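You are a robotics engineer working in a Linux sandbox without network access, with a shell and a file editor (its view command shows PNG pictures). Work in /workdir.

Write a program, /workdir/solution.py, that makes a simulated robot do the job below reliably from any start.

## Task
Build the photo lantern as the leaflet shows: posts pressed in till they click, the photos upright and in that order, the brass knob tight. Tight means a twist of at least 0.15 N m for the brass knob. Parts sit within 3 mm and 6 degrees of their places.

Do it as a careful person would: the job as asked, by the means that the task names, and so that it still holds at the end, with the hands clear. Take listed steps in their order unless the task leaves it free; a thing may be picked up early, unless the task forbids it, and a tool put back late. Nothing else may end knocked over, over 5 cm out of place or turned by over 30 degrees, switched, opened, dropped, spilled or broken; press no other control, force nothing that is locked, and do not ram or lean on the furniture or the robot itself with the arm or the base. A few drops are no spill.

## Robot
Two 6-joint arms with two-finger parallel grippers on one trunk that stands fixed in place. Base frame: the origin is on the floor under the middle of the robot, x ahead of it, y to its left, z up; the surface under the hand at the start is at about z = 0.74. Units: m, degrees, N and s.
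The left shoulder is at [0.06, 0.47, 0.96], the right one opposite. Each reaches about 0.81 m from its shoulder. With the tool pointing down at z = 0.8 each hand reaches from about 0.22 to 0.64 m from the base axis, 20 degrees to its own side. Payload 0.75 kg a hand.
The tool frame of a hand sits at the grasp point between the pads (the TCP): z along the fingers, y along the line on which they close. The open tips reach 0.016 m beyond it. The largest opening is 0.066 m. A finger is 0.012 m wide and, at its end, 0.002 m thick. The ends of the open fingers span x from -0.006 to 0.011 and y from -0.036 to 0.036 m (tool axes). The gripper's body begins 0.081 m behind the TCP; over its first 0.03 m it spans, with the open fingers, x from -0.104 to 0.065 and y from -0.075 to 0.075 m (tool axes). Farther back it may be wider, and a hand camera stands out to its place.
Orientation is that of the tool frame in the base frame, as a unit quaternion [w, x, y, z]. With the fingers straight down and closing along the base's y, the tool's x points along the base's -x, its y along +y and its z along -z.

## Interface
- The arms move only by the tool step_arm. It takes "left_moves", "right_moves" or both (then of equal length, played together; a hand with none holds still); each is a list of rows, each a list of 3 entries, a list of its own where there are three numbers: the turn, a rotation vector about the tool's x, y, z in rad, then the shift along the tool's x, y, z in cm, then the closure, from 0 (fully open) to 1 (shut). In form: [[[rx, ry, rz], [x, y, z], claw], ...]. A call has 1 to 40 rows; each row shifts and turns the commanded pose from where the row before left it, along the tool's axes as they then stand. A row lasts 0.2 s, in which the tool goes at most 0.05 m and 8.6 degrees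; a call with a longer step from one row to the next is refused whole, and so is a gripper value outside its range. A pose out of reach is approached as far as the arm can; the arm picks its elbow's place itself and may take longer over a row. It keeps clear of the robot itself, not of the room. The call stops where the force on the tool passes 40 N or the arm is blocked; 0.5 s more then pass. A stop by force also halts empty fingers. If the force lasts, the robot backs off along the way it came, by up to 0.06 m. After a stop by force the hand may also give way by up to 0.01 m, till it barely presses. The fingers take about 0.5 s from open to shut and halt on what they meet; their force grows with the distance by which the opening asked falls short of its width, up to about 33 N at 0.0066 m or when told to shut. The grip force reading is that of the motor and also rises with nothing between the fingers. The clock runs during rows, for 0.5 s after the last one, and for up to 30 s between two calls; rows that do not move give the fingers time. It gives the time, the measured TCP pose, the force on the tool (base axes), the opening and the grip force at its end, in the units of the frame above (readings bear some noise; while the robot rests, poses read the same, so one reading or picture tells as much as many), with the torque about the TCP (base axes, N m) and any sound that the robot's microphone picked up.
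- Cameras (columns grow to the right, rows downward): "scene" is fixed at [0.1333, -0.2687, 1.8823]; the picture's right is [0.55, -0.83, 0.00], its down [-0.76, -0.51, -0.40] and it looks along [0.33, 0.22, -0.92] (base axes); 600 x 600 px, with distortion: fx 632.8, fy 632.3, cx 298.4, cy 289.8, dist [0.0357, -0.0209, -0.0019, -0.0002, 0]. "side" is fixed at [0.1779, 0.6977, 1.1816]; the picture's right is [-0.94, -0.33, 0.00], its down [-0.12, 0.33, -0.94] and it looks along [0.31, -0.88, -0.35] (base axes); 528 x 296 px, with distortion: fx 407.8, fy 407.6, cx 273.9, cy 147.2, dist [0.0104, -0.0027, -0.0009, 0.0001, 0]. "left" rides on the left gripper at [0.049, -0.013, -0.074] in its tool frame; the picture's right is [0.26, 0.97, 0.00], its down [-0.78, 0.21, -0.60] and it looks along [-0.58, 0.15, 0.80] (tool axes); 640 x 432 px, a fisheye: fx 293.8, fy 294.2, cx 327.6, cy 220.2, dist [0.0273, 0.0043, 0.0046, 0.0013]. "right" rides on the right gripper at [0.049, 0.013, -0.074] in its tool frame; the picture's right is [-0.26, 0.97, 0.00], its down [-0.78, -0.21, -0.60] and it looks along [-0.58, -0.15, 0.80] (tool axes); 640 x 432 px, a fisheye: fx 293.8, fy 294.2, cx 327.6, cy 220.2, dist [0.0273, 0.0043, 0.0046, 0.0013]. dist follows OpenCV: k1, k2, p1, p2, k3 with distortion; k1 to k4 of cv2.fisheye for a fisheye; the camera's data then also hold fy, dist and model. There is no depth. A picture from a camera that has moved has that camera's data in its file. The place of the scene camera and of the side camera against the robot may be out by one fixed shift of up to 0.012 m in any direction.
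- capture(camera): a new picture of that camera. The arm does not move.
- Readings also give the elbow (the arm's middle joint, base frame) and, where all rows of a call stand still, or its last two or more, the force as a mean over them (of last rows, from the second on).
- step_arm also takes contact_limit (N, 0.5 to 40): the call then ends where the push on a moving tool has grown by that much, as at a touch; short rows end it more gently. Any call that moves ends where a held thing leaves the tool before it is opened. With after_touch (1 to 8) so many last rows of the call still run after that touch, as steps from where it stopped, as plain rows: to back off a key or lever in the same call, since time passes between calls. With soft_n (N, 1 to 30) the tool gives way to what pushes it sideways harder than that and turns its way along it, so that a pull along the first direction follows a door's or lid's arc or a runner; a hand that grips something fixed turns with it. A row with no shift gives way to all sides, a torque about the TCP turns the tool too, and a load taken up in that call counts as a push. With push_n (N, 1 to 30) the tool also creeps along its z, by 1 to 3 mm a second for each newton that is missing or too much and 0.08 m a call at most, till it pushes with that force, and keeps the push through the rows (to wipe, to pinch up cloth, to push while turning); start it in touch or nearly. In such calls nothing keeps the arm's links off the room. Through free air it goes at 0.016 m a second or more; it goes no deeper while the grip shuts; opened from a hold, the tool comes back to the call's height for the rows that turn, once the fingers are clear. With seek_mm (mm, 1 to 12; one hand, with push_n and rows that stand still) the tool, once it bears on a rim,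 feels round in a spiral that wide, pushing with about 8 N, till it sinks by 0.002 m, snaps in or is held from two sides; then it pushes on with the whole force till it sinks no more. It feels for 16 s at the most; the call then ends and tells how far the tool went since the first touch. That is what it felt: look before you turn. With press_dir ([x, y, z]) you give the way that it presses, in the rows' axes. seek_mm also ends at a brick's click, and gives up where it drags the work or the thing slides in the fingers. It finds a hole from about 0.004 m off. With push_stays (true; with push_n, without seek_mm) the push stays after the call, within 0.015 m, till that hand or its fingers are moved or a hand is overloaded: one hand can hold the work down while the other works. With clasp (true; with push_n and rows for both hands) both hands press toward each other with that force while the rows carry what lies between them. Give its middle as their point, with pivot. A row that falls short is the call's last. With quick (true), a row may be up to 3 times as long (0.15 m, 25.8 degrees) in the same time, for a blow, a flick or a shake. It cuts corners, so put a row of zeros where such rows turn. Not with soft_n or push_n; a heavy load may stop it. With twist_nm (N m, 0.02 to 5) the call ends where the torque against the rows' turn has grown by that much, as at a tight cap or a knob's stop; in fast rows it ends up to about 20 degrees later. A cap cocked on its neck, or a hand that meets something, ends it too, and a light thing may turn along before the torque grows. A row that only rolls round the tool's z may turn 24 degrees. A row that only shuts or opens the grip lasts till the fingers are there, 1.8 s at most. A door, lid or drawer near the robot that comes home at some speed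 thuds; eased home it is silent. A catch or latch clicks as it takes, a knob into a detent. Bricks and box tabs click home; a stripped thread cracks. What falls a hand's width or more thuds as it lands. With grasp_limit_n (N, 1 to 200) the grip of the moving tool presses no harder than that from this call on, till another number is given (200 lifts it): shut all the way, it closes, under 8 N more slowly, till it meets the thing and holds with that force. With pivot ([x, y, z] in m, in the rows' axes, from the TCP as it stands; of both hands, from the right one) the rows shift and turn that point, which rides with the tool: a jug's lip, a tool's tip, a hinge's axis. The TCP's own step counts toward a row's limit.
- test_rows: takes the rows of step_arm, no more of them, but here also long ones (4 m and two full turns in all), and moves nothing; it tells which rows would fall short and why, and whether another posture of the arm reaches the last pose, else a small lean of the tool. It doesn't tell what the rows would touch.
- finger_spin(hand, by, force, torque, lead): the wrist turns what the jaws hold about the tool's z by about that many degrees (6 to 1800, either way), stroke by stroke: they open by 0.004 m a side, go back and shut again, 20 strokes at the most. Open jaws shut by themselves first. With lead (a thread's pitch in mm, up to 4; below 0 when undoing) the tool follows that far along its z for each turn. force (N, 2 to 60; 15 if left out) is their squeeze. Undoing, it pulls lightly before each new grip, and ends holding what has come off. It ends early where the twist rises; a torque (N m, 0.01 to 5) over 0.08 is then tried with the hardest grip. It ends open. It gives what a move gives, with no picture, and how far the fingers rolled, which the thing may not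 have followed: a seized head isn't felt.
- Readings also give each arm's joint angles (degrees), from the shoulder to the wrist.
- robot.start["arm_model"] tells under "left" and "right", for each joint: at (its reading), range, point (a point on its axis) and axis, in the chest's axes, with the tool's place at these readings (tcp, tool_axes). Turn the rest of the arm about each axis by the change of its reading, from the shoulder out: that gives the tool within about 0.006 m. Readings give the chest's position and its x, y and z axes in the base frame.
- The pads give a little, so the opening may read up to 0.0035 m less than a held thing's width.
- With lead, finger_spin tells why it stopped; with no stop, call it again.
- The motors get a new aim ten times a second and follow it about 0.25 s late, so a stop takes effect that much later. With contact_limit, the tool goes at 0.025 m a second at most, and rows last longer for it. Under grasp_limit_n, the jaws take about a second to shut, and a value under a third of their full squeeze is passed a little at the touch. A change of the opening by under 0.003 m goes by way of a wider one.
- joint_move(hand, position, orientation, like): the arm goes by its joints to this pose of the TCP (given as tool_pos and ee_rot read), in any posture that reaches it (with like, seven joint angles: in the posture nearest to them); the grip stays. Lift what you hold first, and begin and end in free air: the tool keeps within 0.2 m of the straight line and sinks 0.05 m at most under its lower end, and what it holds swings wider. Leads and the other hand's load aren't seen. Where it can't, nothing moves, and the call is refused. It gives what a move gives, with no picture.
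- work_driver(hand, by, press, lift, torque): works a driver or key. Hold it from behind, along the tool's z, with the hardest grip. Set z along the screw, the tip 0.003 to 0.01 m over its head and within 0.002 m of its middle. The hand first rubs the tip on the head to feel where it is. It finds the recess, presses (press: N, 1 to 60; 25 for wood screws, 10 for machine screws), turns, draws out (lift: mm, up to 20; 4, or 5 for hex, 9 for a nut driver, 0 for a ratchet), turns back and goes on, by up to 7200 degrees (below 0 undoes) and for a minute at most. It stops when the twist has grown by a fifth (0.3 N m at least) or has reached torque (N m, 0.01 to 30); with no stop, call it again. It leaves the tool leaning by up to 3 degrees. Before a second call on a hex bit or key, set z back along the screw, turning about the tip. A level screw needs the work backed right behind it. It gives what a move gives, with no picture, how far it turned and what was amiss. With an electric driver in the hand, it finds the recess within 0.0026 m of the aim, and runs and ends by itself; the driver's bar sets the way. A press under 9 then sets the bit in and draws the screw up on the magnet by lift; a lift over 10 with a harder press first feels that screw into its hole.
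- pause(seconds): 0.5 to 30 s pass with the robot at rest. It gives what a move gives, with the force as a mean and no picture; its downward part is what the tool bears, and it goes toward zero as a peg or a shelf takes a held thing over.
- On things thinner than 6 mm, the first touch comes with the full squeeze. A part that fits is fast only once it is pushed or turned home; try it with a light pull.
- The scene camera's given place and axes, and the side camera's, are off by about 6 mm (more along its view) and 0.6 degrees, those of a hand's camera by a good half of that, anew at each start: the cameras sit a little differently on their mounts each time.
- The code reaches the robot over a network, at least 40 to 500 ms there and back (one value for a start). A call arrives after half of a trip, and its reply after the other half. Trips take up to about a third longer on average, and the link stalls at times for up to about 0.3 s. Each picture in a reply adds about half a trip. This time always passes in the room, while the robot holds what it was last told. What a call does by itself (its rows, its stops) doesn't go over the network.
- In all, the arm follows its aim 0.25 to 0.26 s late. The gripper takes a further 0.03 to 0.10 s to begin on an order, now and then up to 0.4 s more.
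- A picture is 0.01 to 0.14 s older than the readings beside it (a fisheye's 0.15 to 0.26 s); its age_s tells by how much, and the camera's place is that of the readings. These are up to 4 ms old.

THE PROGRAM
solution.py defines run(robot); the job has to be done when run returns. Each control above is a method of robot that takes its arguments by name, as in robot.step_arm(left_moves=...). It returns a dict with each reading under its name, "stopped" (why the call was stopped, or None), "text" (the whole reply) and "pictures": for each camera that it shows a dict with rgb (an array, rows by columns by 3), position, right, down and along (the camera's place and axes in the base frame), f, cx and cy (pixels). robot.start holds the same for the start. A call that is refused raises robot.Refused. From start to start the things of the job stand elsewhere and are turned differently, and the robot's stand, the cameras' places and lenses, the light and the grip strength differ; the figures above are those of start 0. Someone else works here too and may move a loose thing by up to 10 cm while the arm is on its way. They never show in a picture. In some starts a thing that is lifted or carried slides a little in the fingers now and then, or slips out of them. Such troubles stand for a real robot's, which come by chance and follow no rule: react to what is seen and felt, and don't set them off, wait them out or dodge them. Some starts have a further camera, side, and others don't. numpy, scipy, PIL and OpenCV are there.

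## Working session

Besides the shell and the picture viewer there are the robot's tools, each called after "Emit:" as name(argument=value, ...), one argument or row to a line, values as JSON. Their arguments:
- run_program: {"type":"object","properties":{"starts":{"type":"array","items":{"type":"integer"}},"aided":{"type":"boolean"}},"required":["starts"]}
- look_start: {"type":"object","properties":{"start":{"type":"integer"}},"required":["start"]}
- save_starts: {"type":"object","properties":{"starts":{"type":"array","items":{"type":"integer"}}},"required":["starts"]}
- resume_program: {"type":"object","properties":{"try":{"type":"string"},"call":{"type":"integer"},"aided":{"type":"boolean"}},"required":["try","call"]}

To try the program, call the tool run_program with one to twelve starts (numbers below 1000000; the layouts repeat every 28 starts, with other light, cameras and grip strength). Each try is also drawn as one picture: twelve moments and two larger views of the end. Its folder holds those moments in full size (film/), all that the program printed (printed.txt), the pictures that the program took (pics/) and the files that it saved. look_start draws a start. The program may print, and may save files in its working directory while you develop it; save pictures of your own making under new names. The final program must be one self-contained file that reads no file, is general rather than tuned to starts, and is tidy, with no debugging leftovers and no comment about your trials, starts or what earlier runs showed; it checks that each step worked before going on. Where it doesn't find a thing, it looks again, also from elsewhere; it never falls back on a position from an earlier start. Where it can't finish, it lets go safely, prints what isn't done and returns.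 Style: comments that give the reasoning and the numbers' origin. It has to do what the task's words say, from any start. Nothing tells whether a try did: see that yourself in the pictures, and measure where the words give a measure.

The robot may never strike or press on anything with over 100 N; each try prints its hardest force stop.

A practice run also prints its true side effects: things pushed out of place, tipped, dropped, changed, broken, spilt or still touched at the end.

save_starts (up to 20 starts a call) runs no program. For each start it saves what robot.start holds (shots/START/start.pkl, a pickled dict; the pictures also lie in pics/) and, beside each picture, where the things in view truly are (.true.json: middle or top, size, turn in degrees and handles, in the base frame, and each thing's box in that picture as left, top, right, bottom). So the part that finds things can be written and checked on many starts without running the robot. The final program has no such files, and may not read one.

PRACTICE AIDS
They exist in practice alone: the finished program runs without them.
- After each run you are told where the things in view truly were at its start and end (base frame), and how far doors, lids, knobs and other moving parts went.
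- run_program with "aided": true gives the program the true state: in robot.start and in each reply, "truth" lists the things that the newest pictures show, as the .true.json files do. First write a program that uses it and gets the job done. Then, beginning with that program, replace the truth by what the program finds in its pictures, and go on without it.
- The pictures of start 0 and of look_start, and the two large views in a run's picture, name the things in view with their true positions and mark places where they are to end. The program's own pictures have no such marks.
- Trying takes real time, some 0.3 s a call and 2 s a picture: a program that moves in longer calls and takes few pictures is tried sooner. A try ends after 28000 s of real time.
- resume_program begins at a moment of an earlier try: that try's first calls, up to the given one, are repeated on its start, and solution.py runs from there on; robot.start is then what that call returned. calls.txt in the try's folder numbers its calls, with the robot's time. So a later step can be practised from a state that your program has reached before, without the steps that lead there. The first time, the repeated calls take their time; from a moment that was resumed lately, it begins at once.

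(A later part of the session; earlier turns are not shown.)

```bash
cd /workdir && cat src/40_vision.py
```

```text
# ---------------------------------------------------------------------------
# Fitting shapes to the edges in a picture
# ---------------------------------------------------------------------------

BINS = 12         # directions that edges are sorted into for the coarse search
SPACING = 4.0     # px between the points at which an edge is measured
EDGE_NOISE = 1.5  # px; several times the scatter of one point, as neighbours err together


def contrast(change):
    """The size of a change of red, green and blue. Hue counts more, as shadows have none."""
    return np.sqrt(change.mean(-1) ** 2 + 3 * change.var(-1))


class View:
    """One picture. The camera sits at anchor @ mount; fits move the anchor."""

    def __init__(self, picture, anchor, mount=np.eye(4)):
        self.rgb = np.asarray(picture["rgb"])
        self.fisheye = picture.get("model") == "fisheye"
        self.focal = np.array([picture["f"], picture.get("fy", picture["f"])])
        self.centre = np.array([picture["cx"], picture["cy"]]) + PIXEL_SHIFT
        self.dist = np.r_[picture.get("dist", []), np.zeros(5)]
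        self.anchor, self.mount = anchor, mount
        self.image = cv2.GaussianBlur(self.rgb.astype(np.float32), (0, 0), 0.7)
        self.light = cv2.GaussianBlur((self.rgb.astype(np.float32) / 255) ** GAMMA, (0, 0), 0.7)
        self._maps = {}

    @property
    def camera(self):
        return self.anchor @ self.mount

    def project(self, points):
        x, y, z = np.moveaxis(carry(inverse(self.camera), points), -1, 0)
        k = self.dist
        if self.fisheye:
            r = np.hypot(x, y) + 1e-12
            angle = np.minimum(np.arctan2(r, z), 1.6)
            s = angle ** 2
            scale = angle * (1 + s * (k[0] + s * (k[1] + s * (k[2] + s * k[3])))) / r
            u, v = x * scale, y * scale
        else:
            x, y = np.clip(x / np.maximum(z, 1e-3), -1.2, 1.2), np.clip(y / np.maximum(z, 1e-3), -1.2, 1.2)
            s = x * x + y * y
            scale = 1 + s * (k[0] + s * (k[1] + s * k[4]))
            u = x * scale + 2 * k[2] * x * y + k[3] * (s + 2 * x * x)
            v = y * scale + k[2] * (s + 2 * y * y) + 2 * k[3] * x * y
        return np.stack([u, v], -1) * self.focal + self.centre

    def inside(self, pixels, border=4):
        size = np.array(self.rgb.shape[1::-1])
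        ok = ((pixels > border) & (pixels < size - 1 - border)).all(-1)
        if self.fisheye:  # the lens draws a disc of 1.14 focal lengths
            ok &= norm(pixels - self.centre) < 1.14 * self.focal[0] - 2 * border
        return ok

    def sample(self, image, pixels):
        pixels = pixels.astype(np.float32)
        return cv2.remap(image, pixels[..., 0], pixels[..., 1], cv2.INTER_LINEAR, borderMode=cv2.BORDER_REPLICATE)

    def hidden(self, points, things):
        eye = self.camera[:3, 3]
        rays = (points - eye) / norm(points - eye)[:, None]
        out = np.zeros(len(points), bool)
        for thing in things:
            back = inverse(thing.pose)
            for solid in thing.shape.solids:
                to = carry(thing.pose, solid.middle) - eye
                near = np.flatnonzero(~out & (to @ to - (rays @ to) ** 2 < (solid.radius + 3 * abs(thing.margin)) ** 2))
                if len(near):
                    out[near] = solid.hides(carry(back, eye), carry(back, points[near]), thing.margin)
        return out

    def marks(self, things, others=(), spacing=SPACING):
        """Points on the edges that the things show, evenly spaced in the picture."""
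        eye = self.camera[:3, 3]
        rows = []
        for number, thing in enumerate(things):
            own = thing.shape.seen_from(carry(inverse(thing.pose), eye))
            rows.append(np.c_[carry(thing.pose, own[:, :3]), own[:, 3:6] @ thing.pose[:3, :3].T,
                              own[:, 6:8], own[:, 8] + 10000 * number, np.full(len(own), number)])
        rows = np.concatenate(rows)
        rows = rows[self.inside(self.project(rows[:, :3]))]
        rows = rows[~self.hidden(rows[:, :3], [*things, *others])]
        pixels = self.project(rows[:, :3])
        along = self.project(rows[:, :3] + 1e-5 * rows[:, 3:6]) - pixels
        length = norm(along) * rows[:, 6] / 1e-5
        across = along[:, ::-1] * (1, -1) / (norm(along)[:, None] + 1e-12)
        keep = np.flatnonzero(np.diff(np.floor(np.cumsum(np.r_[0, length]) / spacing)))
        weight = np.ones(len(keep))
        if len(rows) > 12 and len(keep):
            # Two edges that run side by side within the blur can't be told apart.
            distance, other = cKDTree(pixels).query(pixels[keep], 12)
            parallel = abs(np.einsum("ij,ikj->ik", across[keep], across[other])) > 0.8
            weight[((distance < 2.6) & parallel & (rows[other, 8] != rows[keep, 8:9])).any(1)] = 0.2
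        return Marks(rows[keep, :3], pixels[keep], across[keep], rows[keep, 7].astype(int),
                     rows[keep, 9].astype(int), weight)

    def motion(self, marks, origin):
        """How the marks' pixels move with a change of pose about origin: n x 2 x 6."""
        shift = np.stack([self.project(marks.points + 1e-5 * axis) - marks.pixels for axis in np.eye(3)], -1) / 1e-5
        return np.concatenate([shift, np.cross((marks.points - origin)[:, None], shift)], -1)

    def peaks(self, marks, reach):
        """Where edges cross each mark's normal (px) and how clear each is (0 to 1)."""
        steps = np.arange(-reach - 4, reach + 5.0)
        middle = marks.pixels[:, None] + steps[:, None] * marks.across[:, None]
        along = (marks.across[:, ::-1] * (1, -1))[:, None]
        light = np.mean([self.sample(self.light, middle + t * along) for t in (-2, -1, 0, 1, 2)], 0)
        profile = 255 * light ** (1 / GAMMA)
        # The lens blurs light, not pixel values, so an edge lies where the light changes fastest.
        response, slope = contrast(light[:, 4:-2] - light[:, 2:-4]), (profile[:, 4:-2] - profile[:, 2:-4]) / 2
        size = contrast(slope)
        clear = size ** 2 / (size ** 2 + 3.0 * size + 2.0 ** 2)
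        clear[(marks.kind == HOLE)[:, None] & (slope.mean(-1) > 0)] = 0
        lines = marks.kind == LINE
        grey = profile[lines].mean(-1)
        before, after = grey[:, 3:-3] - grey[:, :-6], grey[:, 3:-3] - grey[:, 6:]
        height = np.maximum(np.minimum(before, after), 0)
        response[lines], clear[lines] = before + after, height ** 2 / (height ** 2 + 3.5 ** 2)
        a, b, c = response[:, :-2], response[:, 1:-1], response[:, 2:]
        top = (b > a) & (b >= c)
        fine = np.where(top, (a - c) / np.minimum(2 * (a - 2 * b + c), -1e-6), 0)
        return steps[4:-4] + fine, np.where(top, clear[:, 1:-1], 0)

    def edge_maps(self, blur):
        """For each direction, how near a step (first BINS maps) or a pale line (the others) is."""
        if not self._maps:
            self._maps[0] = self._thin_edges()
        if blur not in self._maps:
            near = [cv2.GaussianBlur(m, (0, 0), blur) * (2.5 * blur) for m in self._maps[0]]
            self._maps[blur] = np.minimum(near, 1).astype(np.float16)
        return self._maps[blur]

    def _thin_edges(self):
        dx, dy = (cv2.Sobel(self.image, -1, *order, scale=1 / 8) for order in ((1, 0), (0, 1)))
        grey = self.image.mean(-1)
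        grid = np.stack(np.meshgrid(np.arange(grey.shape[1]), np.arange(grey.shape[0])), -1).astype(np.float32)
        u, v = np.meshgrid(np.arange(-7, 8), np.arange(-7, 8))
        steps, lines, thin_steps, thin_lines = [], [], [], []
        for angle in np.arange(BINS) * np.pi / BINS:
            c, s = np.float32(np.cos(angle)), np.float32(np.sin(angle))

            def smear(image, length):
                kernel = np.exp(-(u * c + v * s) ** 2 / 0.5 - (v * c - u * s) ** 2 / (2 * length ** 2))
                return cv2.filter2D(image, -1, (kernel / kernel.sum()).astype(np.float32))

            def beside(image, distance):
                return np.maximum(*(self.sample(image, grid + np.array([c, s]) * d) for d in (distance, -distance)))

            step = contrast(smear(dx * c + dy * s, 1.5))
            long = smear(grey, 3.5)
            line = np.maximum(long - beside(long, 3), 0)
            steps.append(step)
            lines.append(line)
            thin_steps.append((step >= beside(step, 1)) * step ** 2 / (step ** 2 + 3.0 * step + 3.0 ** 2))
            thin_lines.append((line >= beside(line, 1)) * line ** 2 / (line ** 2 + 3.0 ** 2))
        # An edge counts only in the directions that lie within about 20 degrees of its own.
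        return np.concatenate([np.array(thin_steps) * (np.array(steps) > 0.9 * np.max(steps, 0)),
                               np.array(thin_lines) * (np.array(lines) > 0.6 * np.max(lines, 0))])

    def search(self, marks, origin, cov, count=6, budget=12000):
        """The changes of pose, within cov, that best lay the marks on edges."""
        if len(marks.points) < 8:
            return [np.zeros(6)]
        marks = marks.some(np.linspace(0, len(marks.points) - 1, min(len(marks.points), 300)).astype(int))
        root = np.linalg.cholesky(cov + 1e-14 * np.eye(6))
        motion = self.motion(marks, origin)
        # Try the directions that move the picture most, in steps of equally many pixels.
        _, size, ways = np.linalg.svd((motion @ root).reshape(-1, 6) / np.sqrt(len(motion)), full_matrices=False)
        step = 3.0
        while np.prod(2 * np.floor(3 * size / step) + 1) > 2 * budget:
            step *= 1.1
        ranges = [np.arange(-n, n + 1) * step / (s + 1e-9) for s, n in zip(size, np.floor(3 * size / step))]
        sigmas = np.stack(np.meshgrid(*ranges), -1).reshape(-1, 6)
        sigmas = sigmas[norm(sigmas) < 3.3]
        changes = sigmas @ ways @ root.T
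        maps = self.edge_maps(2 if step < 5 else 3)
        layer = np.round(np.arctan2(marks.across[:, 1], marks.across[:, 0]) * BINS / np.pi).astype(int) % BINS
        layer += BINS * (marks.kind == LINE)
        score = []
        for part in np.array_split(changes, len(changes) // 2000 + 1):
            u, v = (np.clip(marks.pixels[:, i] + 0.5 + part @ motion[:, i].T, 0, maps.shape[2 - i] - 1).astype(int)
                    for i in (0, 1))
            score.append(maps[layer, v, u].astype(np.float32) @ marks.weight / marks.weight.sum())
        score = np.concatenate(score) * (1 - 0.01 * norm(sigmas) ** 2)
        best = []
        while len(best) < count and score.max() > 0:
            top = score.argmax()
            best.append(changes[top])
            score[norm((sigmas - sigmas[top]) * size) < 1.8 * step] = 0
        return best or [np.zeros(6)]

    def fit(self, things, priors, others=(), reaches=(8, 3)):
        """Moves the things in priors (or this view, if it is a key) until the edges match.

        priors maps each to its expected pose and that pose's covariance. Returns
        a Fit: the covariances afterwards and how well each thing's edges were met.
        """
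        keys = list(priors)
        stiffness = np.zeros((6 * len(keys),) * 2)
        for i, key in enumerate(keys):
            stiffness[6 * i:6 * i + 6, 6 * i:6 * i + 6] = np.linalg.inv(priors[key][1] + 1e-12 * np.eye(6))
        total, met, marks = stiffness, np.zeros(0), None
        for reach in reaches:
            marks = self.marks(things, others)
            met = np.zeros(len(marks.points))
            if len(marks.points) < 4:
                break
            places, clear = self.peaks(marks, reach)
            now = [key.anchor if key is self else key.pose for key in keys]
            strayed = np.concatenate([gap(at, priors[key][0]) for key, at in zip(keys, now)])
            columns = []
            for key, at in zip(keys, now):
                moved = -np.ones(len(met)) if key is self else marks.owner == things.index(key)
                columns.append(np.einsum("i,ij,ijk->ik", moved, marks.across, self.motion(marks, at[:3, 3])))
            jacobian = np.concatenate(columns, 1)
            change = np.zeros(len(strayed))
            # Each mark is drawn to the edges near it, in a window that narrows step by step.
            for window in np.r_[np.geomspace(0.6 * reach, 0.8, 10), 0.8, 0.8]:
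                pull = clear * np.exp(-0.5 * ((places - (jacobian @ change)[:, None]) / window) ** 2)
                met = pull.sum(1)
                aim = (pull * places).sum(1) / (met + 1e-9)
                weight = marks.weight * met / (met + 0.3) / (EDGE_NOISE * max(1, window / 1.5)) ** 2
                total = jacobian.T @ (weight[:, None] * jacobian) + stiffness
                change = np.linalg.solve(total, jacobian.T @ (weight * aim) - stiffness @ strayed)
            for i, (key, at) in enumerate(zip(keys, now)):
                setattr(key, "anchor" if key is self else "pose", nudged(at, change[6 * i:6 * i + 6]))
        cov = np.linalg.inv(total)
        return Fit({key: cov[6 * i:6 * i + 6, 6 * i:6 * i + 6] for i, key in enumerate(keys)},
                   {thing: marks.weight[marks.owner == i].sum() for i, thing in enumerate(things)},
                   {thing: (marks.weight * met)[marks.owner == i].sum() for i, thing in enumerate(things)})


class Marks:
    def __init__(self, points, pixels, across, kind, owner, weight):
        self.points, self.pixels, self.across = points, pixels, across
        self.kind, self.owner, self.weight = kind, owner, weight

    def some(self, which):
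        return Marks(*(value[which] for value in vars(self).values()))


class Fit:
    def __init__(self, cov, shown, met):
        self.cov, self.shown, self.met = cov, shown, met

    def share(self, *things):
        """How much of the things' edges (of all, if none is named) lies on edges of the picture."""
        things = things or self.shown
        return sum(self.met[t] for t in things) / (sum(self.shown[t] for t in things) + 4)
```

```bash
cd /workdir && cat dev/parts_p.py dev/v0.py dev/loc.py dev/tr.py dev/mont.py
```

```text
P=dict(fnx=10.,ffx=0.,fz=16.,fzf=15.5,kx=20.5,ky=6.2,kz=-38.5,ox=21.5,oy=22.5,ty=1.5,ex=-20.,ey=7.,wx=-15.5,wy=7.,wz=-55.,wtx=2.,wtz=2.,wkx=12.,wkz=-43.,
 bh=60.,bz=30.,sx=45.,sh=6.3,rr=21.3,rd=5.,
 ph=10.,gw=2.75,gd=5.,pz=100.,pr=3.,pt=111.,pc=108.,prt=2.,th=6.,tl=13.,
 dh=60.,dz=10.,hx=45.,hr=4.,kh=10.,kzz=40.,kc=9.,kt=42.,sr=2.6,st=62.,
 rh=52.,rz=2.,ch=18.,cz=22.,ct=34.,ih=10.8,
 cr=25.,crz=7.,chr=3.3,chz=12.,vr=20.,vz=45.,nr=12.7,nz=13.,
 rkx=135.,rky=-215.,rkw=17.,rkl=112.,rkz=14.,stw=11.,stl=46.,stz=12.,s1=20.,s2=135.,y1=150.,y2=275.,pw=39.,ptk=2.,pih=29.,pi0=12.,pi1=88.,mx=175.,my=350.,px=0.,py=0.)
def finger(P,s):
    g=type('G',(),P);m=Shape()
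    def q(x,y,z): return (x,s*y,z)
    def face(x,z): return q(x,g.ky*(g.fz-z)/(g.fz-g.kz),z)
    m.line(q(g.fnx,0,g.fz),q(g.ffx,0,g.fzf));m.line(q(g.fnx,0,g.fz),q(g.kx,g.ky,g.kz));m.line(q(g.fnx,g.ty,g.fz),q(g.ox,g.oy,-37));m.line(q(g.ffx,0,g.fzf),q(g.ex,g.ey,-53))
    m.line(face(g.wtx,g.wtz),q(g.wx,g.wy,g.wz))
    m.solid([q(g.fnx,0,g.fz),q(g.ffx,0,g.fzf),q(g.fnx,g.ty,g.fz),q(g.ffx,g.ty,g.fzf),q(g.kx,g.ky,g.kz),q(g.ox,g.oy,-37),q(g.ex,g.ey,-53),q(g.ex,26,-53),q(-22,8,-60),q(20,8,-60),q(20,28,-60)])
    m.solid([q(x,y,z) for x,z in ((20,-38),(26,-42),(28.5,-47),(27.5,-53),(21,-59)) for y in (7,22.5-(z+38)*.25)])
    m.solid([q(x,y,z) for x in (-20,21) for z in (-57,-85) for y in (7.5,28)])
    return m
def base(P):
    g=type('G',(),P);m=Shape();m.block(square(g.bh,0),square(g.bh,g.bz))
    for x,y,_ in square(g.sx,0): m.loop(square(g.sh,g.bz,x,y),HOLE)
    m.circle(g.rr,g.bz);return m
def post(P):
    g=type('G',(),P);m=Shape()
    out=[]
    for k in range(4):
        R=turn(Z*k*np.pi/2)
        out+=[R@v for v in ((g.ph,-g.gw,0),(g.ph-g.gd,-g.gw,0),(g.ph-g.gd,g.gw,0),(g.ph,g.gw,0),(g.ph,g.ph,0))]
        m.solid([R@(x,y,z) for x in (g.gw,g.ph) for y in (g.gw,g.ph) for z in (0,g.pz)])
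    m.solid(square(g.ph-g.gd,0)+square(g.ph-g.gd,g.pz))
    m.loop(out);m.loop([v+Z*g.pz for v in out])
    for i,v in enumerate(out):
        if i%5 not in (1,2): m.line(v,v+Z*g.pz)
    m.cone(g.pr,g.pz,g.pr,g.pc);m.cone(g.pr,g.pc,g.prt,g.pt);m.circle(g.prt,g.pt)
    m.block(square(g.th,-g.tl+.5),square(g.th,0))
    return m
def deck(P):
    g=type('G',(),P);m=Shape();m.block(square(g.dh,0),square(g.dh,g.dz))
    for x,y,_ in square(g.hx,0): m.circle(g.hr,g.dz,x,y,HOLE)
    m.block(square(g.kh,g.dz),square(g.kh,g.kzz));m.solid(square(g.kh,g.kzz)+square(g.kc,g.kt));m.loop(square(g.kc,g.kt))
    m.cone(g.sr,g.kt,g.sr,g.st);m.circle(g.sr,g.st);return m
def roof(P):
    g=type('G',(),P);m=Shape();m.block(square(g.rh,0),square(g.rh,g.rz));m.block(square(g.ch,g.cz),square(g.ch,g.ct))
    for a,b in zip(square(g.rh,g.rz),square(g.ch,g.cz)): m.line(a,b)
    m.solid(square(g.rh,g.rz)+square(g.ch,g.cz));m.loop(square(g.ih,g.ct),HOLE);return m
def cowl(P):
    g=type('G',(),P);m=Shape();m.circle(g.cr,0);m.circle(g.cr,g.crz);m.cone(g.cr,0,g.cr,g.crz);m.cone(g.cr,g.crz,g.chr,g.chz);m.circle(g.chr,g.chz,kind=HOLE);return m
def votive(P):
    g=type('G',(),P);m=Shape();m.circle(g.vr,0);m.circle(g.vr,g.vz);m.cone(g.vr,0,g.vr,g.vz);m.cone(2,47,3.8,53);m.cone(3.8,53,.8,66);return m
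def knob(P):
    g=type('G',(),P);m=Shape();m.circle(g.nr,0);m.circle(g.nr,g.nz);m.cone(g.nr,0,g.nr,g.nz);m.cone(g.nr,g.nz,9,18);m.cone(9,18,3,21);return m
def photo(P):
    g=type('G',(),P);m=Shape();m.block(square(g.ptk,0,half_y=g.pw),square(g.ptk,100,half_y=g.pw))
    m.loop([(-g.ptk,-g.pih,g.pi0),(-g.ptk,g.pih,g.pi0),(-g.ptk,g.pih,g.pi1),(-g.ptk,-g.pih,g.pi1)]);return m
def board(P):
    g=type('G',(),P);m=Shape();m.loop(square(g.mx,0,half_y=g.my),pitch=2)
    for x in range(-150,151,50): m.line((x,-325,0),(x,325,0),LINE,2)
    for y in range(-325,326,50): m.line((-150,y,0),(150,y,0),LINE,2)
    m.block(square(g.rkw,0,g.rkx,g.rky,g.rkl),square(g.rkw,g.rkz,g.rkx,g.rky,g.rkl))
    for x in (g.s1,g.s2):
        for y in (g.y1,g.y2): m.block(square(g.stw,0,x,y,g.stl),square(g.stw,g.stz,x,y,g.stl))
    return m
P.update({'fnx': 8.96, 'ffx': -1.09, 'fz': 16.17, 'fzf': 16.19, 'kx': 19.19, 'ky': 6.1, 'ox': 19.59, 'oy': 24.47, 'ty': 1.54, 'ex': -25.26, 'ey': 6.49, 'wx': -16.08, 'wy': 6.76, 'wtx': 3.58, 'wtz': 1.88, 'wkx': 12.3})
P.update({'fnx': 9.01, 'ffx': -1.03, 'fz': 15.96, 'fzf': 16.0, 'kx': 19.21, 'ky': 6.08, 'ox': 19.61, 'oy': 24.35, 'ty': 1.53, 'ex': -25.15, 'ey': 6.46, 'wx': -15.98, 'wy': 6.75, 'wtx': 3.71})
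P.update(sh=6.,rr=21.,gw=2.7,gd=4.6,pz=102.,prt=1.9,th=5.6,tl=13.2,hr=3.5,kzz=41.,kc=8.7,kt=43.,sr=2.9,rz=3.,ch=19.,ih=10.6,cr=26.,crz=8.,vz=47.7,nr=12.5,nz=14.7,rkw=16.,rkl=110.,s1=25.,s2=140.,stz=13.7,stw=11.,stl=46.1,pih=26.4,pi1=87.7,pi0=12.3)
import pickle,sys,time
from mont import *; from tr import *
import os
PIXEL_SHIFT=np.zeros(2)-.5;GAMMA=float(os.environ.get("G",2.2))
for f in ('src/10_geometry.py','src/20_shape.py','src/40_vision.py','dev/parts_p.py'): exec(compile(open('/workdir/'+f).read(),f,'exec'))
np.set_printoptions(precision=2,suppress=True,linewidth=200)
def mountof(h):
    s=1 if h=='right' else -1
    R=np.array([[-0.2562*s,0.9666,0],[-0.7758,-0.2056*s,-0.5965],[-0.5766,-0.153*s,0.8026]]).T
    return pose((.0486,.013*s,-.0742),Rotation.from_matrix(R).as_matrix())
def toolof(o,h): return pose(o[h+'_tool_pos'],Rotation.from_quat(np.roll(o[h+'_ee_rot'],-1)).as_matrix())
def draw(v,things,others=(),s=2,gamma=.8):
    im=cv2.resize((255*(v.rgb[...,::-1]/255.)**gamma).astype(np.uint8),None,fx=s,fy=s,interpolation=cv2.INTER_CUBIC)
    m=v.marks(things,others)
    for p,w in zip(m.pixels,m.weight): cv2.circle(im,tuple(np.round(((p+.5)*s-.5)*16).astype(int)),12,(0,0,255) if w>.5 else (0,255,255),-1,cv2.LINE_AA,4)
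    return im
from v0 import *
def fingers(P,w,at=np.eye(4),margin=-.3*MM): return [Thing('f',finger(P,s),at@pose((0,s*w/2,0)),margin=margin) for s in (-1,1)]
def calib(pic,h,w):
    v=View(pic,np.eye(4),mountof(h));th=fingers(P,w);best=None
    for ch in v.search(v.marks(th),np.zeros(3),spread(3.5,.01),6):
        v.anchor=nudged(np.eye(4),-ch);f=v.fit(th,{v:(np.eye(4),spread(3.3,.25))},reaches=(8,4))
        if best is None or f.share()>best[0]: best=f.share(),v.anchor
    return best[1]@mountof(h)
FN=dict(base=base,deck=deck,roof=roof,cowl=cowl,knob=knob,votive=votive,board=board,post=post,photo=photo)
def world(s):
    th,posts=truth(s);out=[]
    if 'lantern project board' not in th:
        t=th['spring photo'];a=(t['yaw']+90)*DEG;c=np.array(t['centre'])-turn(a*Z)@[.022,.15,0];th['x board']=dict(centre=c,yaw=t['yaw'])
    for n,t in th.items():
        k=n.split()[-1]
        if k not in FN: continue
        at=upright(*t['centre'][:2],.749 if k=='board' else t['foot_top_z'][0],(t['yaw']+90)*DEG)
        if k=='photo': at=at@pose((.0028,0,0),turn(-Y*3*DEG))
        out.append(Thing(k,FN[k](P),at))
    for p in posts: out.append(Thing('post',post(P),upright(p[0],p[1],.763,(p[3]+90)*DEG)))
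    return out
if __name__=='__main__':
  res=[]
  for run,s in (('005_start35',35),('003_start0',0)):
    log,shots=pickle.load(open(f'runs/{run}/rec.pkl','rb'));d=start(s);W=world(s)
    M={h:calib(d['pictures'][h],h,.066) for h in ('left','right')}
    for i,(c,p,o,t) in enumerate(shots):
        if c not in M: continue
        if s==35 and i==28: W=W[:-1]
        T=toolof(o,c);v=View(p,T,M[c]);cov=spread(6,3);best=None;t0=time.time()
        for ch in v.search(v.marks(W,fingers(P,o[c+'_width'],T,1*MM)),T[:3,3],cov,6,40000):
            v.anchor=nudged(T,-ch)
            for r in (10,5): f=v.fit(W,{v:(T,cov)},fingers(P,o[c+'_width'],v.anchor,1*MM),reaches=(r,))
            if best is None or f.share()>best[0]: best=f.share(),v.anchor
        v.anchor=best[1];v._maps={};g=gap(v.anchor,T)
        print(s,i,c[0],np.array(o[c+'_joint angles'])[[0,1,3,4,5,6]].round(),'%.2f'%best[0],(g[:3]/MM).round(1),(g[3:]/DEG).round(1),'tool',(T[:3,:3].T@g[3:]/DEG).round(1),'%.1fs'%(time.time()-t0),flush=True)
        res.append((s,i,c,p,o,M[c],v.anchor,best[0]))
  pickle.dump(res,open('tmp/loc.pkl','wb'))
import json,glob,pickle
def truth(s):
    th={}
    posts=set()
    for f in glob.glob(f'/workdir/shots/{s}/pics/*.true.json'):
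        for t in json.load(open(f))['things']:
            if t['name']=='grooved post': posts.add((*t['centre'],t['yaw']))
            else: th[t['name']]=t
    return th,sorted(posts)
def start(s): return pickle.load(open(f'/workdir/shots/{s}/start.pkl','rb'))
import cv2,sys,numpy as np
def mont(ims,cols,scale=1.0,labels=None):
    h=max(i.shape[0] for i in ims); w=max(i.shape[1] for i in ims)
    rows=(len(ims)+cols-1)//cols
    o=np.zeros((rows*h,cols*w,3),np.uint8)
    for k,i in enumerate(ims):
        r,c=divmod(k,cols); o[r*h:r*h+i.shape[0],c*w:c*w+i.shape[1]]=i
        if labels: cv2.putText(o,str(labels[k]),(c*w+4,r*h+18),0,0.6,(0,255,255),2)
    if scale!=1: o=cv2.resize(o,None,fx=scale,fy=scale,interpolation=cv2.INTER_AREA if scale<1 else cv2.INTER_CUBIC)
    return o
if __name__=='__main__':
    out=sys.argv[1];cols=int(sys.argv[2]);sc=float(sys.argv[3])
    fs=sys.argv[4:]
    cv2.imwrite(out,mont([cv2.imread(f) for f in fs],cols,sc,[f.replace('/pics','').replace('.png','')[-22:] for f in fs]))
def zoom(im,x0,y0,x1,y1,s,grid=20,gamma=1.0):
    c=cv2.resize(np.ascontiguousarray(im[y0:y1,x0:x1]),None,fx=s,fy=s,interpolation=cv2.INTER_CUBIC)
    if gamma!=1: c=(255*(c/255.)**gamma).astype(np.uint8)
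    if grid:
        for x in range(-(-x0//grid)*grid,x1,grid):
            X=int((x-x0+.5)*s);cv2.putText(c,str(x),(X-12,10),0,.35,(0,0,255),1)
            for y in range(-(-y0//grid)*grid,y1,grid): cv2.circle(c,(X,int((y-y0+.5)*s)),1,(0,0,255),-1)
        for y in range(-(-y0//grid)*grid,y1,grid): cv2.putText(c,str(y),(0,int((y-y0+.5)*s)+4),0,.35,(0,0,255),1)
    return c
```

```bash
cd /workdir && cat dev/kin0.py dev/lib0.py dev/bot1.py dev/errm.py; cat solution.py | tail -80
```

```text
SHOULDER={'left':np.array([0.06,0.47,0.96]),'right':np.array([0.06,-0.47,0.96])}
UP,FORE,HAND,BEND=0.3059,0.300,0.1997,11.23
LIM=np.array([[-175,175],[-104,70],[2,178],[-175,175],[-105,126],[-175,175.]])
SGN={'left':np.array([-1,1,1,-1,1,-1.]),'right':np.ones(6)}
def fk(h,q,full=False):
    R1=Rz(q[0]);R2=R1@Ry(q[1]);e=SHOULDER[h]+R1@Ry(q[1]+BEND)@[0,0,UP]
    R3=R2@Ry(q[2]);w=e+R3[:,2]*FORE;R4=R3@Rz(q[3]);R5=R4@Ry(q[4]);R=R5@Rz(q[5]);p=w+R[:,2]*HAND
    if not full: return p,R
    ax=[np.array([0,0,1.]),R1[:,1],R1[:,1],R3[:,2],R4[:,1],R[:,2]];pt=[SHOULDER[h],SHOULDER[h],e,w,w,w]
    J=np.array([np.r_[np.cross(a,p-c),a] for a,c in zip(ax,pt)]).T
    return p,R,J,e,w
def ik(h,p,R):
    d=p-R[:,2]*HAND-SHOULDER[h];L=np.linalg.norm(d)
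    if L>UP+FORE-1e-5: return None
    q0=np.degrees(np.arctan2(d[1],d[0]))
    el=np.degrees(np.arccos((L*L-UP*UP-FORE*FORE)/(2*UP*FORE)))
    a=np.degrees(np.arccos(d[2]/L)-np.arccos((L*L+UP*UP-FORE*FORE)/(2*L*UP)))
    q1=a-BEND;q2=el+BEND
    M=(Rz(q0)@Ry(q1+q2)).T@R
    q4=np.degrees(np.arccos(np.clip(M[2,2],-1,1)));q3=np.degrees(np.arctan2(M[1,2],M[0,2]));q5=np.degrees(np.arctan2(M[2,1],-M[2,0]))
    return np.array([q0,q1,q2,q3,q4,q5])
def joints(o,h): return np.array(o[h+'_joint angles'])[[0,1,3,4,5,6]]*SGN[h]
import numpy as np, pickle, time
from scipy.spatial.transform import Rotation as Rot
def quat_R(q): return Rot.from_quat([q[1],q[2],q[3],q[0]]).as_matrix()
def Rz(d): return Rot.from_euler('z',d,degrees=True).as_matrix()
def Ry(d): return Rot.from_euler('y',d,degrees=True).as_matrix()
def Rx(d): return Rot.from_euler('x',d,degrees=True).as_matrix()
DOWN=np.diag([-1.,1,-1])
def down(yaw=0,pitch=0): return Rz(yaw)@Ry(-pitch)@DOWN
class Bot:
    def __init__(s,robot):
        s.r=robot; s.last=robot.start; s.claw={'left':0.,'right':0.}; s.log=[]; s.shots=[]
    def pose(s,h): return np.array(s.last[h+'_tool_pos']),quat_R(s.last[h+'_ee_rot'])
    def call(s,name,**k):
        o=getattr(s.r,name)(**k)
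        if 'left_tool_pos' in o: s.last=o
        s.log.append((name,k,{a:b for a,b in o.items() if a!='pictures'}))
        return o
    def rows(s,p0,R0,p,R,claw,step=0.04,deg=8):
        rv=Rot.from_matrix(R0.T@R).as_rotvec()
        n=max(1,int(np.ceil(max(np.linalg.norm(p-p0)/step,np.degrees(np.linalg.norm(rv))/deg))))
        out=[];Rc=R0;dR=Rot.from_rotvec(rv/n).as_matrix()
        for i in range(n):
            out.append([list(rv/n),list(Rc.T@(p-p0)/n*100),claw]);Rc=Rc@dR
        return out
    def go(s,h,p,R,**k):
        p0,R0=s.pose(h)
        rows=s.rows(p0,R0,np.array(p),R,s.claw[h])
        o=s.call('step_arm',**{h+'_moves':rows},**k)
        p1,R1=s.pose(h)
        print('go',h,np.round(p,3),'err mm',np.round((p1-p)*1000,1),'deg',np.round(np.degrees(Rot.from_matrix(R1@R.T).as_rotvec()),2),o['stopped'],o['t'],o[h+'_contact_force'],list(o.get('pictures',{})))
        return o
    def snap(s,c):
        o=s.call('capture',camera=c)
        s.shots.append((c,o['pictures'][c],{a:b for a,b in s.last.items() if a!='pictures'},o.get('truth')))
        return o
    def save(s):
        pickle.dump((s.log,s.shots),open('rec.pkl','wb'))
np.set_printoptions(precision=2,suppress=True,linewidth=200)
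class Bot1(Bot):
    def __init__(s,robot):
        super().__init__(robot)
        s.cmd={h:s.pose(h) for h in SHOULDER}
    def play(s,h,poses,**k):
        for i in range(0,len(poses),40):
            rows=[]
            for p,R in poses[i:i+40]:
                p0,R0=s.cmd[h]
                rows.append([list(Rot.from_matrix(R0.T@R).as_rotvec()),list(R0.T@(p-p0)*100),s.claw[h]]);s.cmd[h]=(np.array(p),R)
            o=s.call('step_arm',**{h+'_moves':rows},**k)
            s.log[-1][2]['cmd']=s.cmd[h]
            if 'out of reach' in o['text'] or o['stopped']:
                print('!!',o['stopped'],[l for l in o['text'].split('\n') if 'reach' in l]);break
        return o
    def line(s,h,p,R,step=0.04,deg=8,hold=0,**k):
        p=np.array(p,float);p0,R0=s.cmd[h];rv=Rot.from_matrix(R0.T@R).as_rotvec()
        n=max(1,int(np.ceil(max(np.linalg.norm(p-p0)/step,np.degrees(np.linalg.norm(rv))/deg))))
        return s.play(h,[(p0+(p-p0)*t,R0@Rot.from_rotvec(rv*t).as_matrix()) for t in np.arange(1,n+1)/n]+[(p,R)]*hold,**k)
    def jm(s,h,q,hold=0):
        q0=ik(h,*s.cmd[h]);q=np.array(q,float);n=max(1,int(np.ceil((np.abs(q-q0)*[2.2,2.2,1.4,1,1,1]).sum()/8)))
        return s.play(h,[fk(h,q0+(q-q0)*t) for t in np.arange(1,n+1)/n]+[fk(h,q)]*hold)
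    def show(s,h,tag=''):
        p,R=s.pose(h);pc,Rc=s.cmd[h];qc=ik(h,pc,Rc)
        print(tag,s.last['t'],'q',joints(s.last,h),'dq',joints(s.last,h)-qc,'dp',(p-pc)*1000,'F',s.last[h+'_contact_force'])
    def to(s,h,p,R,n=2,**k):
        p=np.array(p,float)
        pm,Rm=s.pose(h);pc,Rc=s.cmd[h]
        s.line(h,p+(pc-pm)*0.5,R,**k)
        for i in range(n):
            pm,Rm=s.pose(h);pc,Rc=s.cmd[h]
            if np.linalg.norm(pm-p)<0.002: break
            s.line(h,pc+p-pm,R@Rm.T@Rc)
    def grip(s,h,c):
        s.claw[h]=c;o=s.play(h,[s.cmd[h]]*3);print('grip',h,o[h+'_width'],o[h+'_grasp_force'])
from loc import *
import l0
res={(r[0],r[1]):r for r in pickle.load(open('tmp/loc.pkl','rb'))}
P,an=pickle.load(open('tmp/ba.pkl','rb'))
for h in ('right','left'):
    rows=[]
    for s,i,A in an:
        _,_,c,p,o,M,_,_=res[s,i]
        if s!=35 or c!=h: continue
        q=l0.joints(o,h);pp,R,J,e,w=l0.fk(h,q,1);T=toolof(o,h)
        sag=J[:,1:5]*(-J[2,1:5])
        F=np.c_[J*3*DEG,sag*2*DEG,both(R)*np.r_[[6*MM]*3,[1*DEG]*3],np.eye(6)[:,:3]*2*MM]
        rows.append((i,F,gap(A,T),J))
    S=np.r_[[.5*MM]*3,[.1*DEG]*3]
    F=np.concatenate([r[1]/S[:,None] for r in rows if r[0]<28 or h=='left']);y=np.concatenate([r[2]/S for r in rows if r[0]<28 or h=='left'])
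    x=np.linalg.solve(F.T@F+np.eye(F.shape[1]),F.T@y);print(h,'joint',x[:6]*3,'sag',x[6:10]*2,'tool',x[10:13]*6,x[13:16],'base',x[16:]*2)
    for i,F,y,J in rows: r=y-F@x;print(i,r/[MM,MM,MM,DEG,DEG,DEG],np.linalg.solve(J,r)/DEG)
LIM=np.array([[-175,175],[-104,70],[2,178],[-175,175],[-105,126],[-175,175.]])
SGN={'left':np.array([-1,1,1,-1,1,-1.]),'right':np.ones(6)}
def fk(h,q,full=False):
    R1=Rz(q[0]);R2=R1@Ry(q[1]);e=SHOULDER[h]+R1@Ry(q[1]+BEND)@[0,0,UP]
    R3=R2@Ry(q[2]);w=e+R3[:,2]*FORE;R4=R3@Rz(q[3]);R5=R4@Ry(q[4]);R=R5@Rz(q[5]);p=w+R[:,2]*HAND
    if not full: return p,R
    ax=[np.array([0,0,1.]),R1[:,1],R1[:,1],R3[:,2],R4[:,1],R[:,2]];pt=[SHOULDER[h],SHOULDER[h],e,w,w,w]
    J=np.array([np.r_[np.cross(a,p-c),a] for a,c in zip(ax,pt)]).T
    return p,R,J,e,w
def ik(h,p,R):
    d=p-R[:,2]*HAND-SHOULDER[h];L=np.linalg.norm(d)
    if L>UP+FORE-1e-5: return None
    q0=np.degrees(np.arctan2(d[1],d[0]))
    el=np.degrees(np.arccos((L*L-UP*UP-FORE*FORE)/(2*UP*FORE)))
    a=np.degrees(np.arccos(d[2]/L)-np.arccos((L*L+UP*UP-FORE*FORE)/(2*L*UP)))
    q1=a-BEND;q2=el+BEND
    M=(Rz(q0)@Ry(q1+q2)).T@R
    q4=np.degrees(np.arccos(np.clip(M[2,2],-1,1)));q3=np.degrees(np.arctan2(M[1,2],M[0,2]));q5=np.degrees(np.arctan2(M[2,1],-M[2,0]))
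    return np.array([q0,q1,q2,q3,q4,q5])
def joints(o,h): return np.array(o[h+'_joint angles'])[[0,1,3,4,5,6]]*SGN[h]
np.set_printoptions(precision=2,suppress=True,linewidth=200)
class Bot1(Bot):
    def __init__(s,robot):
        super().__init__(robot)
        s.cmd={h:s.pose(h) for h in SHOULDER}
    def play(s,h,poses,**k):
        for i in range(0,len(poses),40):
            rows=[]
            for p,R in poses[i:i+40]:
                p0,R0=s.cmd[h]
                rows.append([list(Rot.from_matrix(R0.T@R).as_rotvec()),list(R0.T@(p-p0)*100),s.claw[h]]);s.cmd[h]=(np.array(p),R)
            o=s.call('step_arm',**{h+'_moves':rows},**k)
            s.log[-1][2]['cmd']=s.cmd[h]
            if 'out of reach' in o['text'] or o['stopped']:
                print('!!',o['stopped'],[l for l in o['text'].split('\n') if 'reach' in l]);break
        return o
    def line(s,h,p,R,step=0.04,deg=8,hold=0,**k):
        p=np.array(p,float);p0,R0=s.cmd[h];rv=Rot.from_matrix(R0.T@R).as_rotvec()
        n=max(1,int(np.ceil(max(np.linalg.norm(p-p0)/step,np.degrees(np.linalg.norm(rv))/deg))))
        return s.play(h,[(p0+(p-p0)*t,R0@Rot.from_rotvec(rv*t).as_matrix()) for t in np.arange(1,n+1)/n]+[(p,R)]*hold,**k)
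    def jm(s,h,q,hold=0):
        q0=ik(h,*s.cmd[h]);q=np.array(q,float);n=max(1,int(np.ceil((np.abs(q-q0)*[2.2,2.2,1.4,1,1,1]).sum()/8)))
        return s.play(h,[fk(h,q0+(q-q0)*t) for t in np.arange(1,n+1)/n]+[fk(h,q)]*hold)
    def show(s,h,tag=''):
        p,R=s.pose(h);pc,Rc=s.cmd[h];qc=ik(h,pc,Rc)
        print(tag,s.last['t'],'q',joints(s.last,h),'dq',joints(s.last,h)-qc,'dp',(p-pc)*1000,'F',s.last[h+'_contact_force'])
    def to(s,h,p,R,n=2,**k):
        p=np.array(p,float)
        pm,Rm=s.pose(h);pc,Rc=s.cmd[h]
        s.line(h,p+(pc-pm)*0.5,R,**k)
        for i in range(n):
            pm,Rm=s.pose(h);pc,Rc=s.cmd[h]
            if np.linalg.norm(pm-p)<0.002: break
            s.line(h,pc+p-pm,R@Rm.T@Rc)
    def grip(s,h,c):
        s.claw[h]=c;o=s.play(h,[s.cmd[h]]*3);print('grip',h,o[h+'_width'],o[h+'_grasp_force'])
def run(robot):
    b=Bot1(robot)
    # layout 7: board .42 .015, base .410 .006 -175, deck .339 .253, roof .349 -.313, cowl .279 -.188, knob .51 -.38, votive .362 -.152
    try:
        L,Rr='left','right'
        o=b.call('joint_move',hand=L,position=[0.30,0.40,1.02],orientation=[0,0,1,0]);print(o['text']);b.cmd[L]=(np.array([0.30,0.40,1.02]),DOWN);b.show(L)
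        o=b.call('joint_move',hand=Rr,position=[0.30,-0.40,1.02],orientation=[0,0,1,0]);b.cmd[Rr]=(np.array([0.30,-0.40,1.02]),DOWN);b.show(Rr)
        b.snap('scene')
        for p,yaw,pit in (([.40,-.25,.98],0,0),([.42,-.1,.95],40,0),([.42,0,.90],90,0),([.40,0,.86],50,0),([.39,-.01,.815],50,0),([.40,-.02,.82],5,0),([.40,-.02,.82],95,0),([.40,-.05,.88],95,0),
              ([.35,-.17,.85],50,0),([.34,-.32,.83],0,0),([.34,-.32,.83],-70,0),([.30,-.25,.86],0,0),([.27,-.2,.80],40,0),([.30,-.25,.86],0,0),([.49,-.38,.85],0,0),([.49,-.38,.79],0,10),([.50,-.3,.92],0,0),([.55,-.23,.905],0,0),([.55,-.2,.905],60,0),([.55,-.2,.905],-40,0)):
            b.to(Rr,p,down(yaw,pit),n=1);b.snap(Rr)
        b.to(Rr,[.50,-.11,.93],down(0,30));b.snap(Rr)
        for c in (.35,.7,1,0): b.grip(Rr,c);b.snap(Rr)
        b.to(Rr,[.51,-.11,.85],down(0,30));b.snap(Rr)
        b.to(Rr,[.555,-.11,.835],down(0,30),step=.01);b.snap(Rr)
        b.grip(Rr,1);b.snap(Rr)
        b.to(Rr,[.555,-.11,.90],down(0,30),step=.01);b.snap(Rr)
        b.to(Rr,[.45,-.04,.90],down(45,30));b.snap(Rr)
        for p,yaw,pit in (([.36,.25,.98],0,0),([.34,.25,.85],0,0),([.34,.25,.85],-80,0),([.40,.2,.90],-40,0),([.44,.165,.89],-90,0),([.50,.22,.89],-90,0),([.40,.1,.95],-60,0)):
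            b.to(L,p,down(yaw,pit),n=1);b.snap(L)
        for p,yaw,pit in (([.36,.09,.90],-60,30),([.38,.06,.86],-60,45),([.42,0.0,.825],-60,45),([.36,.09,.92],-60,50)):
            b.to(L,p,down(yaw,pit),n=1);b.snap(L);b.snap(Rr)
        b.snap('side')
    finally: b.save()
```

View /workdir/start0/pics/000_scene.png

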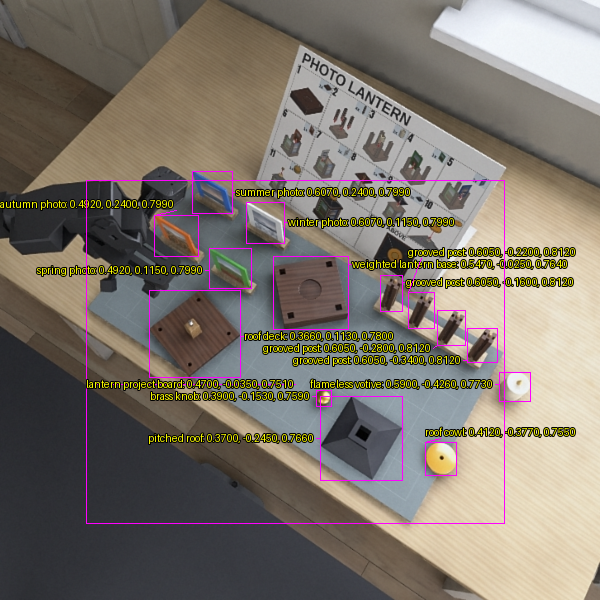

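View /workdir/runs/005_start35/film.png

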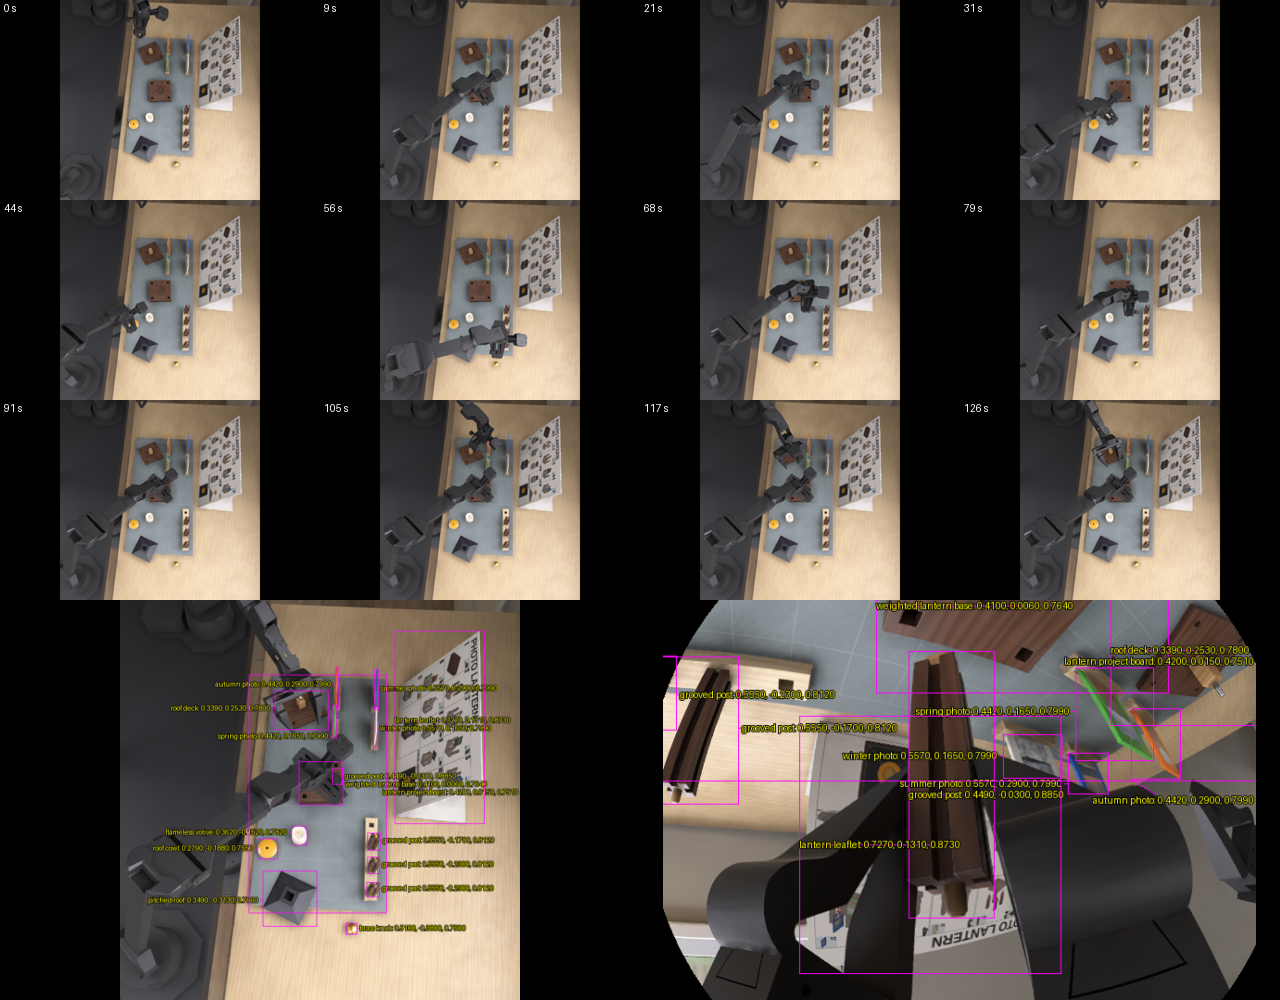

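```bash
cd /workdir && cat shots/0/pics/000_scene.true.json | head -c 5000; ls runs/005_start35 runs/005_start35/pics | head -80; cat runs/005_start35/printed.txt | head -60
```

```text
{"time_s": 0.0, "things": [{"name": "weighted lantern base", "centre": [0.547, -0.025, 0.764], "size": [0.12, 0.12, 0.03], "yaw": -47.0, "tilt": 0, "foot_top_z": [0.749, 0.779], "box": [273, 256, 348, 329]}, {"name": "flameless votive", "centre": [0.59, -0.426, 0.773], "size": [0.04, 0.04, 0.066], "yaw": -114.0, "tilt": 0, "foot_top_z": [0.74, 0.806], "box": [499, 372, 530, 401]}, {"name": "spring photo", "centre": [0.492, 0.115, 0.799], "size": [0.078, 0.004, 0.1], "yaw": -90.0, "tilt": 3, "foot_top_z": [0.749, 0.849], "box": [209, 248, 251, 288]}, {"name": "summer photo", "centre": [0.607, 0.24, 0.799], "size": [0.078, 0.004, 0.1], "yaw": -90.0, "tilt": 3, "foot_top_z": [0.749, 0.849], "box": [192, 171, 232, 213]}, {"name": "autumn photo", "centre": [0.492, 0.24, 0.799], "size": [0.078, 0.004, 0.1], "yaw": -90.0, "tilt": 3, "foot_top_z": [0.749, 0.849], "box": [154, 215, 198, 256]}, {"name": "winter photo", "centre": [0.607, 0.115, 0.799], "size": [0.078, 0.004, 0.1], "yaw": -90.0, "tilt": 3, "foot_top_z": [0.749, 0.849], "box": [246, 202, 284, 243]}, {"name": "roof deck", "centre": [0.366, 0.113, 0.78], "size": [0.12, 0.12, 0.062], "yaw": 75.0, "tilt": 0, "foot_top_z": [0.749, 0.811], "box": [149, 290, 240, 377]}, {"name": "pitched roof", "centre": [0.37, -0.245, 0.766], "size": [0.104, 0.104, 0.034], "yaw": -90.0, "tilt": 0, "foot_top_z": [0.749, 0.783], "box": [320, 396, 402, 480]}, {"name": "roof cowl", "centre": [0.412, -0.377, 0.755], "size": [0.052, 0.049, 0.012], "yaw": -135.0, "tilt": 0, "foot_top_z": [0.749, 0.761], "box": [425, 442, 456, 475]}, {"name": "grooved post", "centre":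 [0.605, -0.16, 0.812], "size": [0.02, 0.02, 0.124], "yaw": -90.0, "tilt": 0, "foot_top_z": [0.75, 0.874], "box": [380, 275, 402, 311]}, {"name": "grooved post", "centre": [0.605, -0.22, 0.812], "size": [0.02, 0.02, 0.124], "yaw": -90.0, "tilt": 0, "foot_top_z": [0.75, 0.874], "box": [408, 292, 434, 328]}, {"name": "grooved post", "centre": [0.605, -0.28, 0.812], "size": [0.02, 0.02, 0.124], "yaw": -90.0, "tilt": 0, "foot_top_z": [0.75, 0.874], "box": [437, 310, 465, 345]}, {"name": "grooved post", "centre": [0.605, -0.34, 0.812], "size": [0.02, 0.02, 0.124], "yaw": -90.0, "tilt": 0, "foot_top_z": [0.75, 0.874], "box": [467, 328, 497, 362]}, {"name": "brass knob", "centre": [0.39, -0.153, 0.759], "size": [0.026, 0.026, 0.021], "yaw": 114.0, "tilt": 0, "foot_top_z": [0.749, 0.77], "box": [316, 390, 331, 406]}, {"name": "lantern project board", "centre": [0.47, -0.035, 0.751], "size": [0.7, 0.35, 0.023], "yaw": -90.0, "tilt": 0, "foot_top_z": [0.74, 0.763], "box": [86, 180, 504, 523]}, {"name": "yellow baby t-shirt", "centre": [0.553, -0.928, 0.765], "corners": [[0.465, -0.975, 0.747], [0.577, -1.039, 0.767], [0.593, -0.819, 0.756], [0.536, -0.808, 0.766]], "top_z": 0.8, "own_corners": [[0.509, -0.907, 0.746], [0.541, -0.911, 0.747], [0.491, -0.898, 0.748], [0.584, -0.982, 0.746]], "lies_open": 0.28, "neck": [0.561, -0.859, 0.747]}]}runs/005_start35:
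calls.txt
film
film.png
pics
printed.txt
rec.pkl
solution.py

runs/005_start35/pics:
000_left.json
000_left.png
000_right.json
000_right.png
000_scene.json
000_scene.png
000_side.json
000_side.png
003_scene.json
003_scene.png
006_right.json
006_right.png
010_right.json
010_right.png
013_right.json
013_right.png
017_right.json
017_right.png
020_right.json
020_right.png
024_right.json
024_right.png
028_right.json
028_right.png
031_right.json
031_right.png
035_right.json
035_right.png
038_right.json
038_right.png
042_right.json
042_right.png
045_right.json
045_right.png
049_right.json
049_right.png
052_right.json
052_right.png
056_right.json
056_right.png
059_right.json
059_right.png
063_right.json
063_right.png
066_right.json
066_right.png
070_right.json
070_right.png
073_right.json
073_right.png
077_right.json
077_right.png
079_right.json
079_right.png
081_right.json
081_right.png
084_right.json
084_right.png
086_right.json
086_right.png
091_right.json
091_right.png
095_right.json
095_right.png
098_right.json
098_right.png
102_right.json
102_right.png
107_right.json
107_right.png
t: 1.7
left_tool_pos: [0.3014, 0.3988, 1.0158]
left_ee_rot: [-0.01, -0.001, 1.0, 0.003]
left_contact_force: [3.4, -1.0, 1.0]
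left_torque: [-0.01, 0.05, -0.01]
left_width: 0.0659
left_grasp_force: 0.1
left_joint angles: [16.5, -18.8, 0.0, 118.0, -0.1, 82.1, 16.5]
left_elbow: [0.021, 0.481, 1.263]
right_tool_pos: [0.4169, -0.7668, 0.9868]
right_ee_rot: [-0.006, 0.001, 1.0, 0.004]
right_contact_force: [-1.5, 1.1, 1.0]
right_torque: [0.05, 0.01, -0.01]
right_width: 0.0659
right_grasp_force: 0.1
right_joint angles: [-39.7, 22.2, 0.0, 73.3, -0.1, 85.4, -39.7]
right_elbow: [0.1901, -0.5779, 1.2151]
chest position: [-0.0001, -0.0002, 0.9599]
chest axes: [[1.0, 0.0001, 0.0], [-0.0001, 1.0, 0.0], [0.0, 0.0, 1.0]]
 1.7 q [-16.5 -18.8 118.    0.1  82.1 -16.5] dq [-0.24  1.26 -0.22  0.1   0.26 -0.24] dp [ 1.4 -1.2 -4.2] F [3.4, -1.0, 1.0]
 3.6 q [ 16.  -19.  118.2   0.   82.1  16.1] dq [-0.26  1.06 -0.02  0.    0.26 -0.16] dp [ 0.9 -0.9 -4.6] F [3.0, 2.2, 1.7]
!! None ['right hand out of reach, approached as far as the arm can: row 7 (row 7: the arm is stretched; short by 0.009 m and 4.0 degrees)']
!! None ['right hand out of reach, approached as far as the arm can: row 1 (row 1: the arm is stretched; short by 0.004 m and 2.0 degrees)']
grip right 0.0428 0.0
grip right 0.0202 0.0
grip right 0.0 25.6
grip right 0.0655 0.1
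grip right 0.0198 32.6
```

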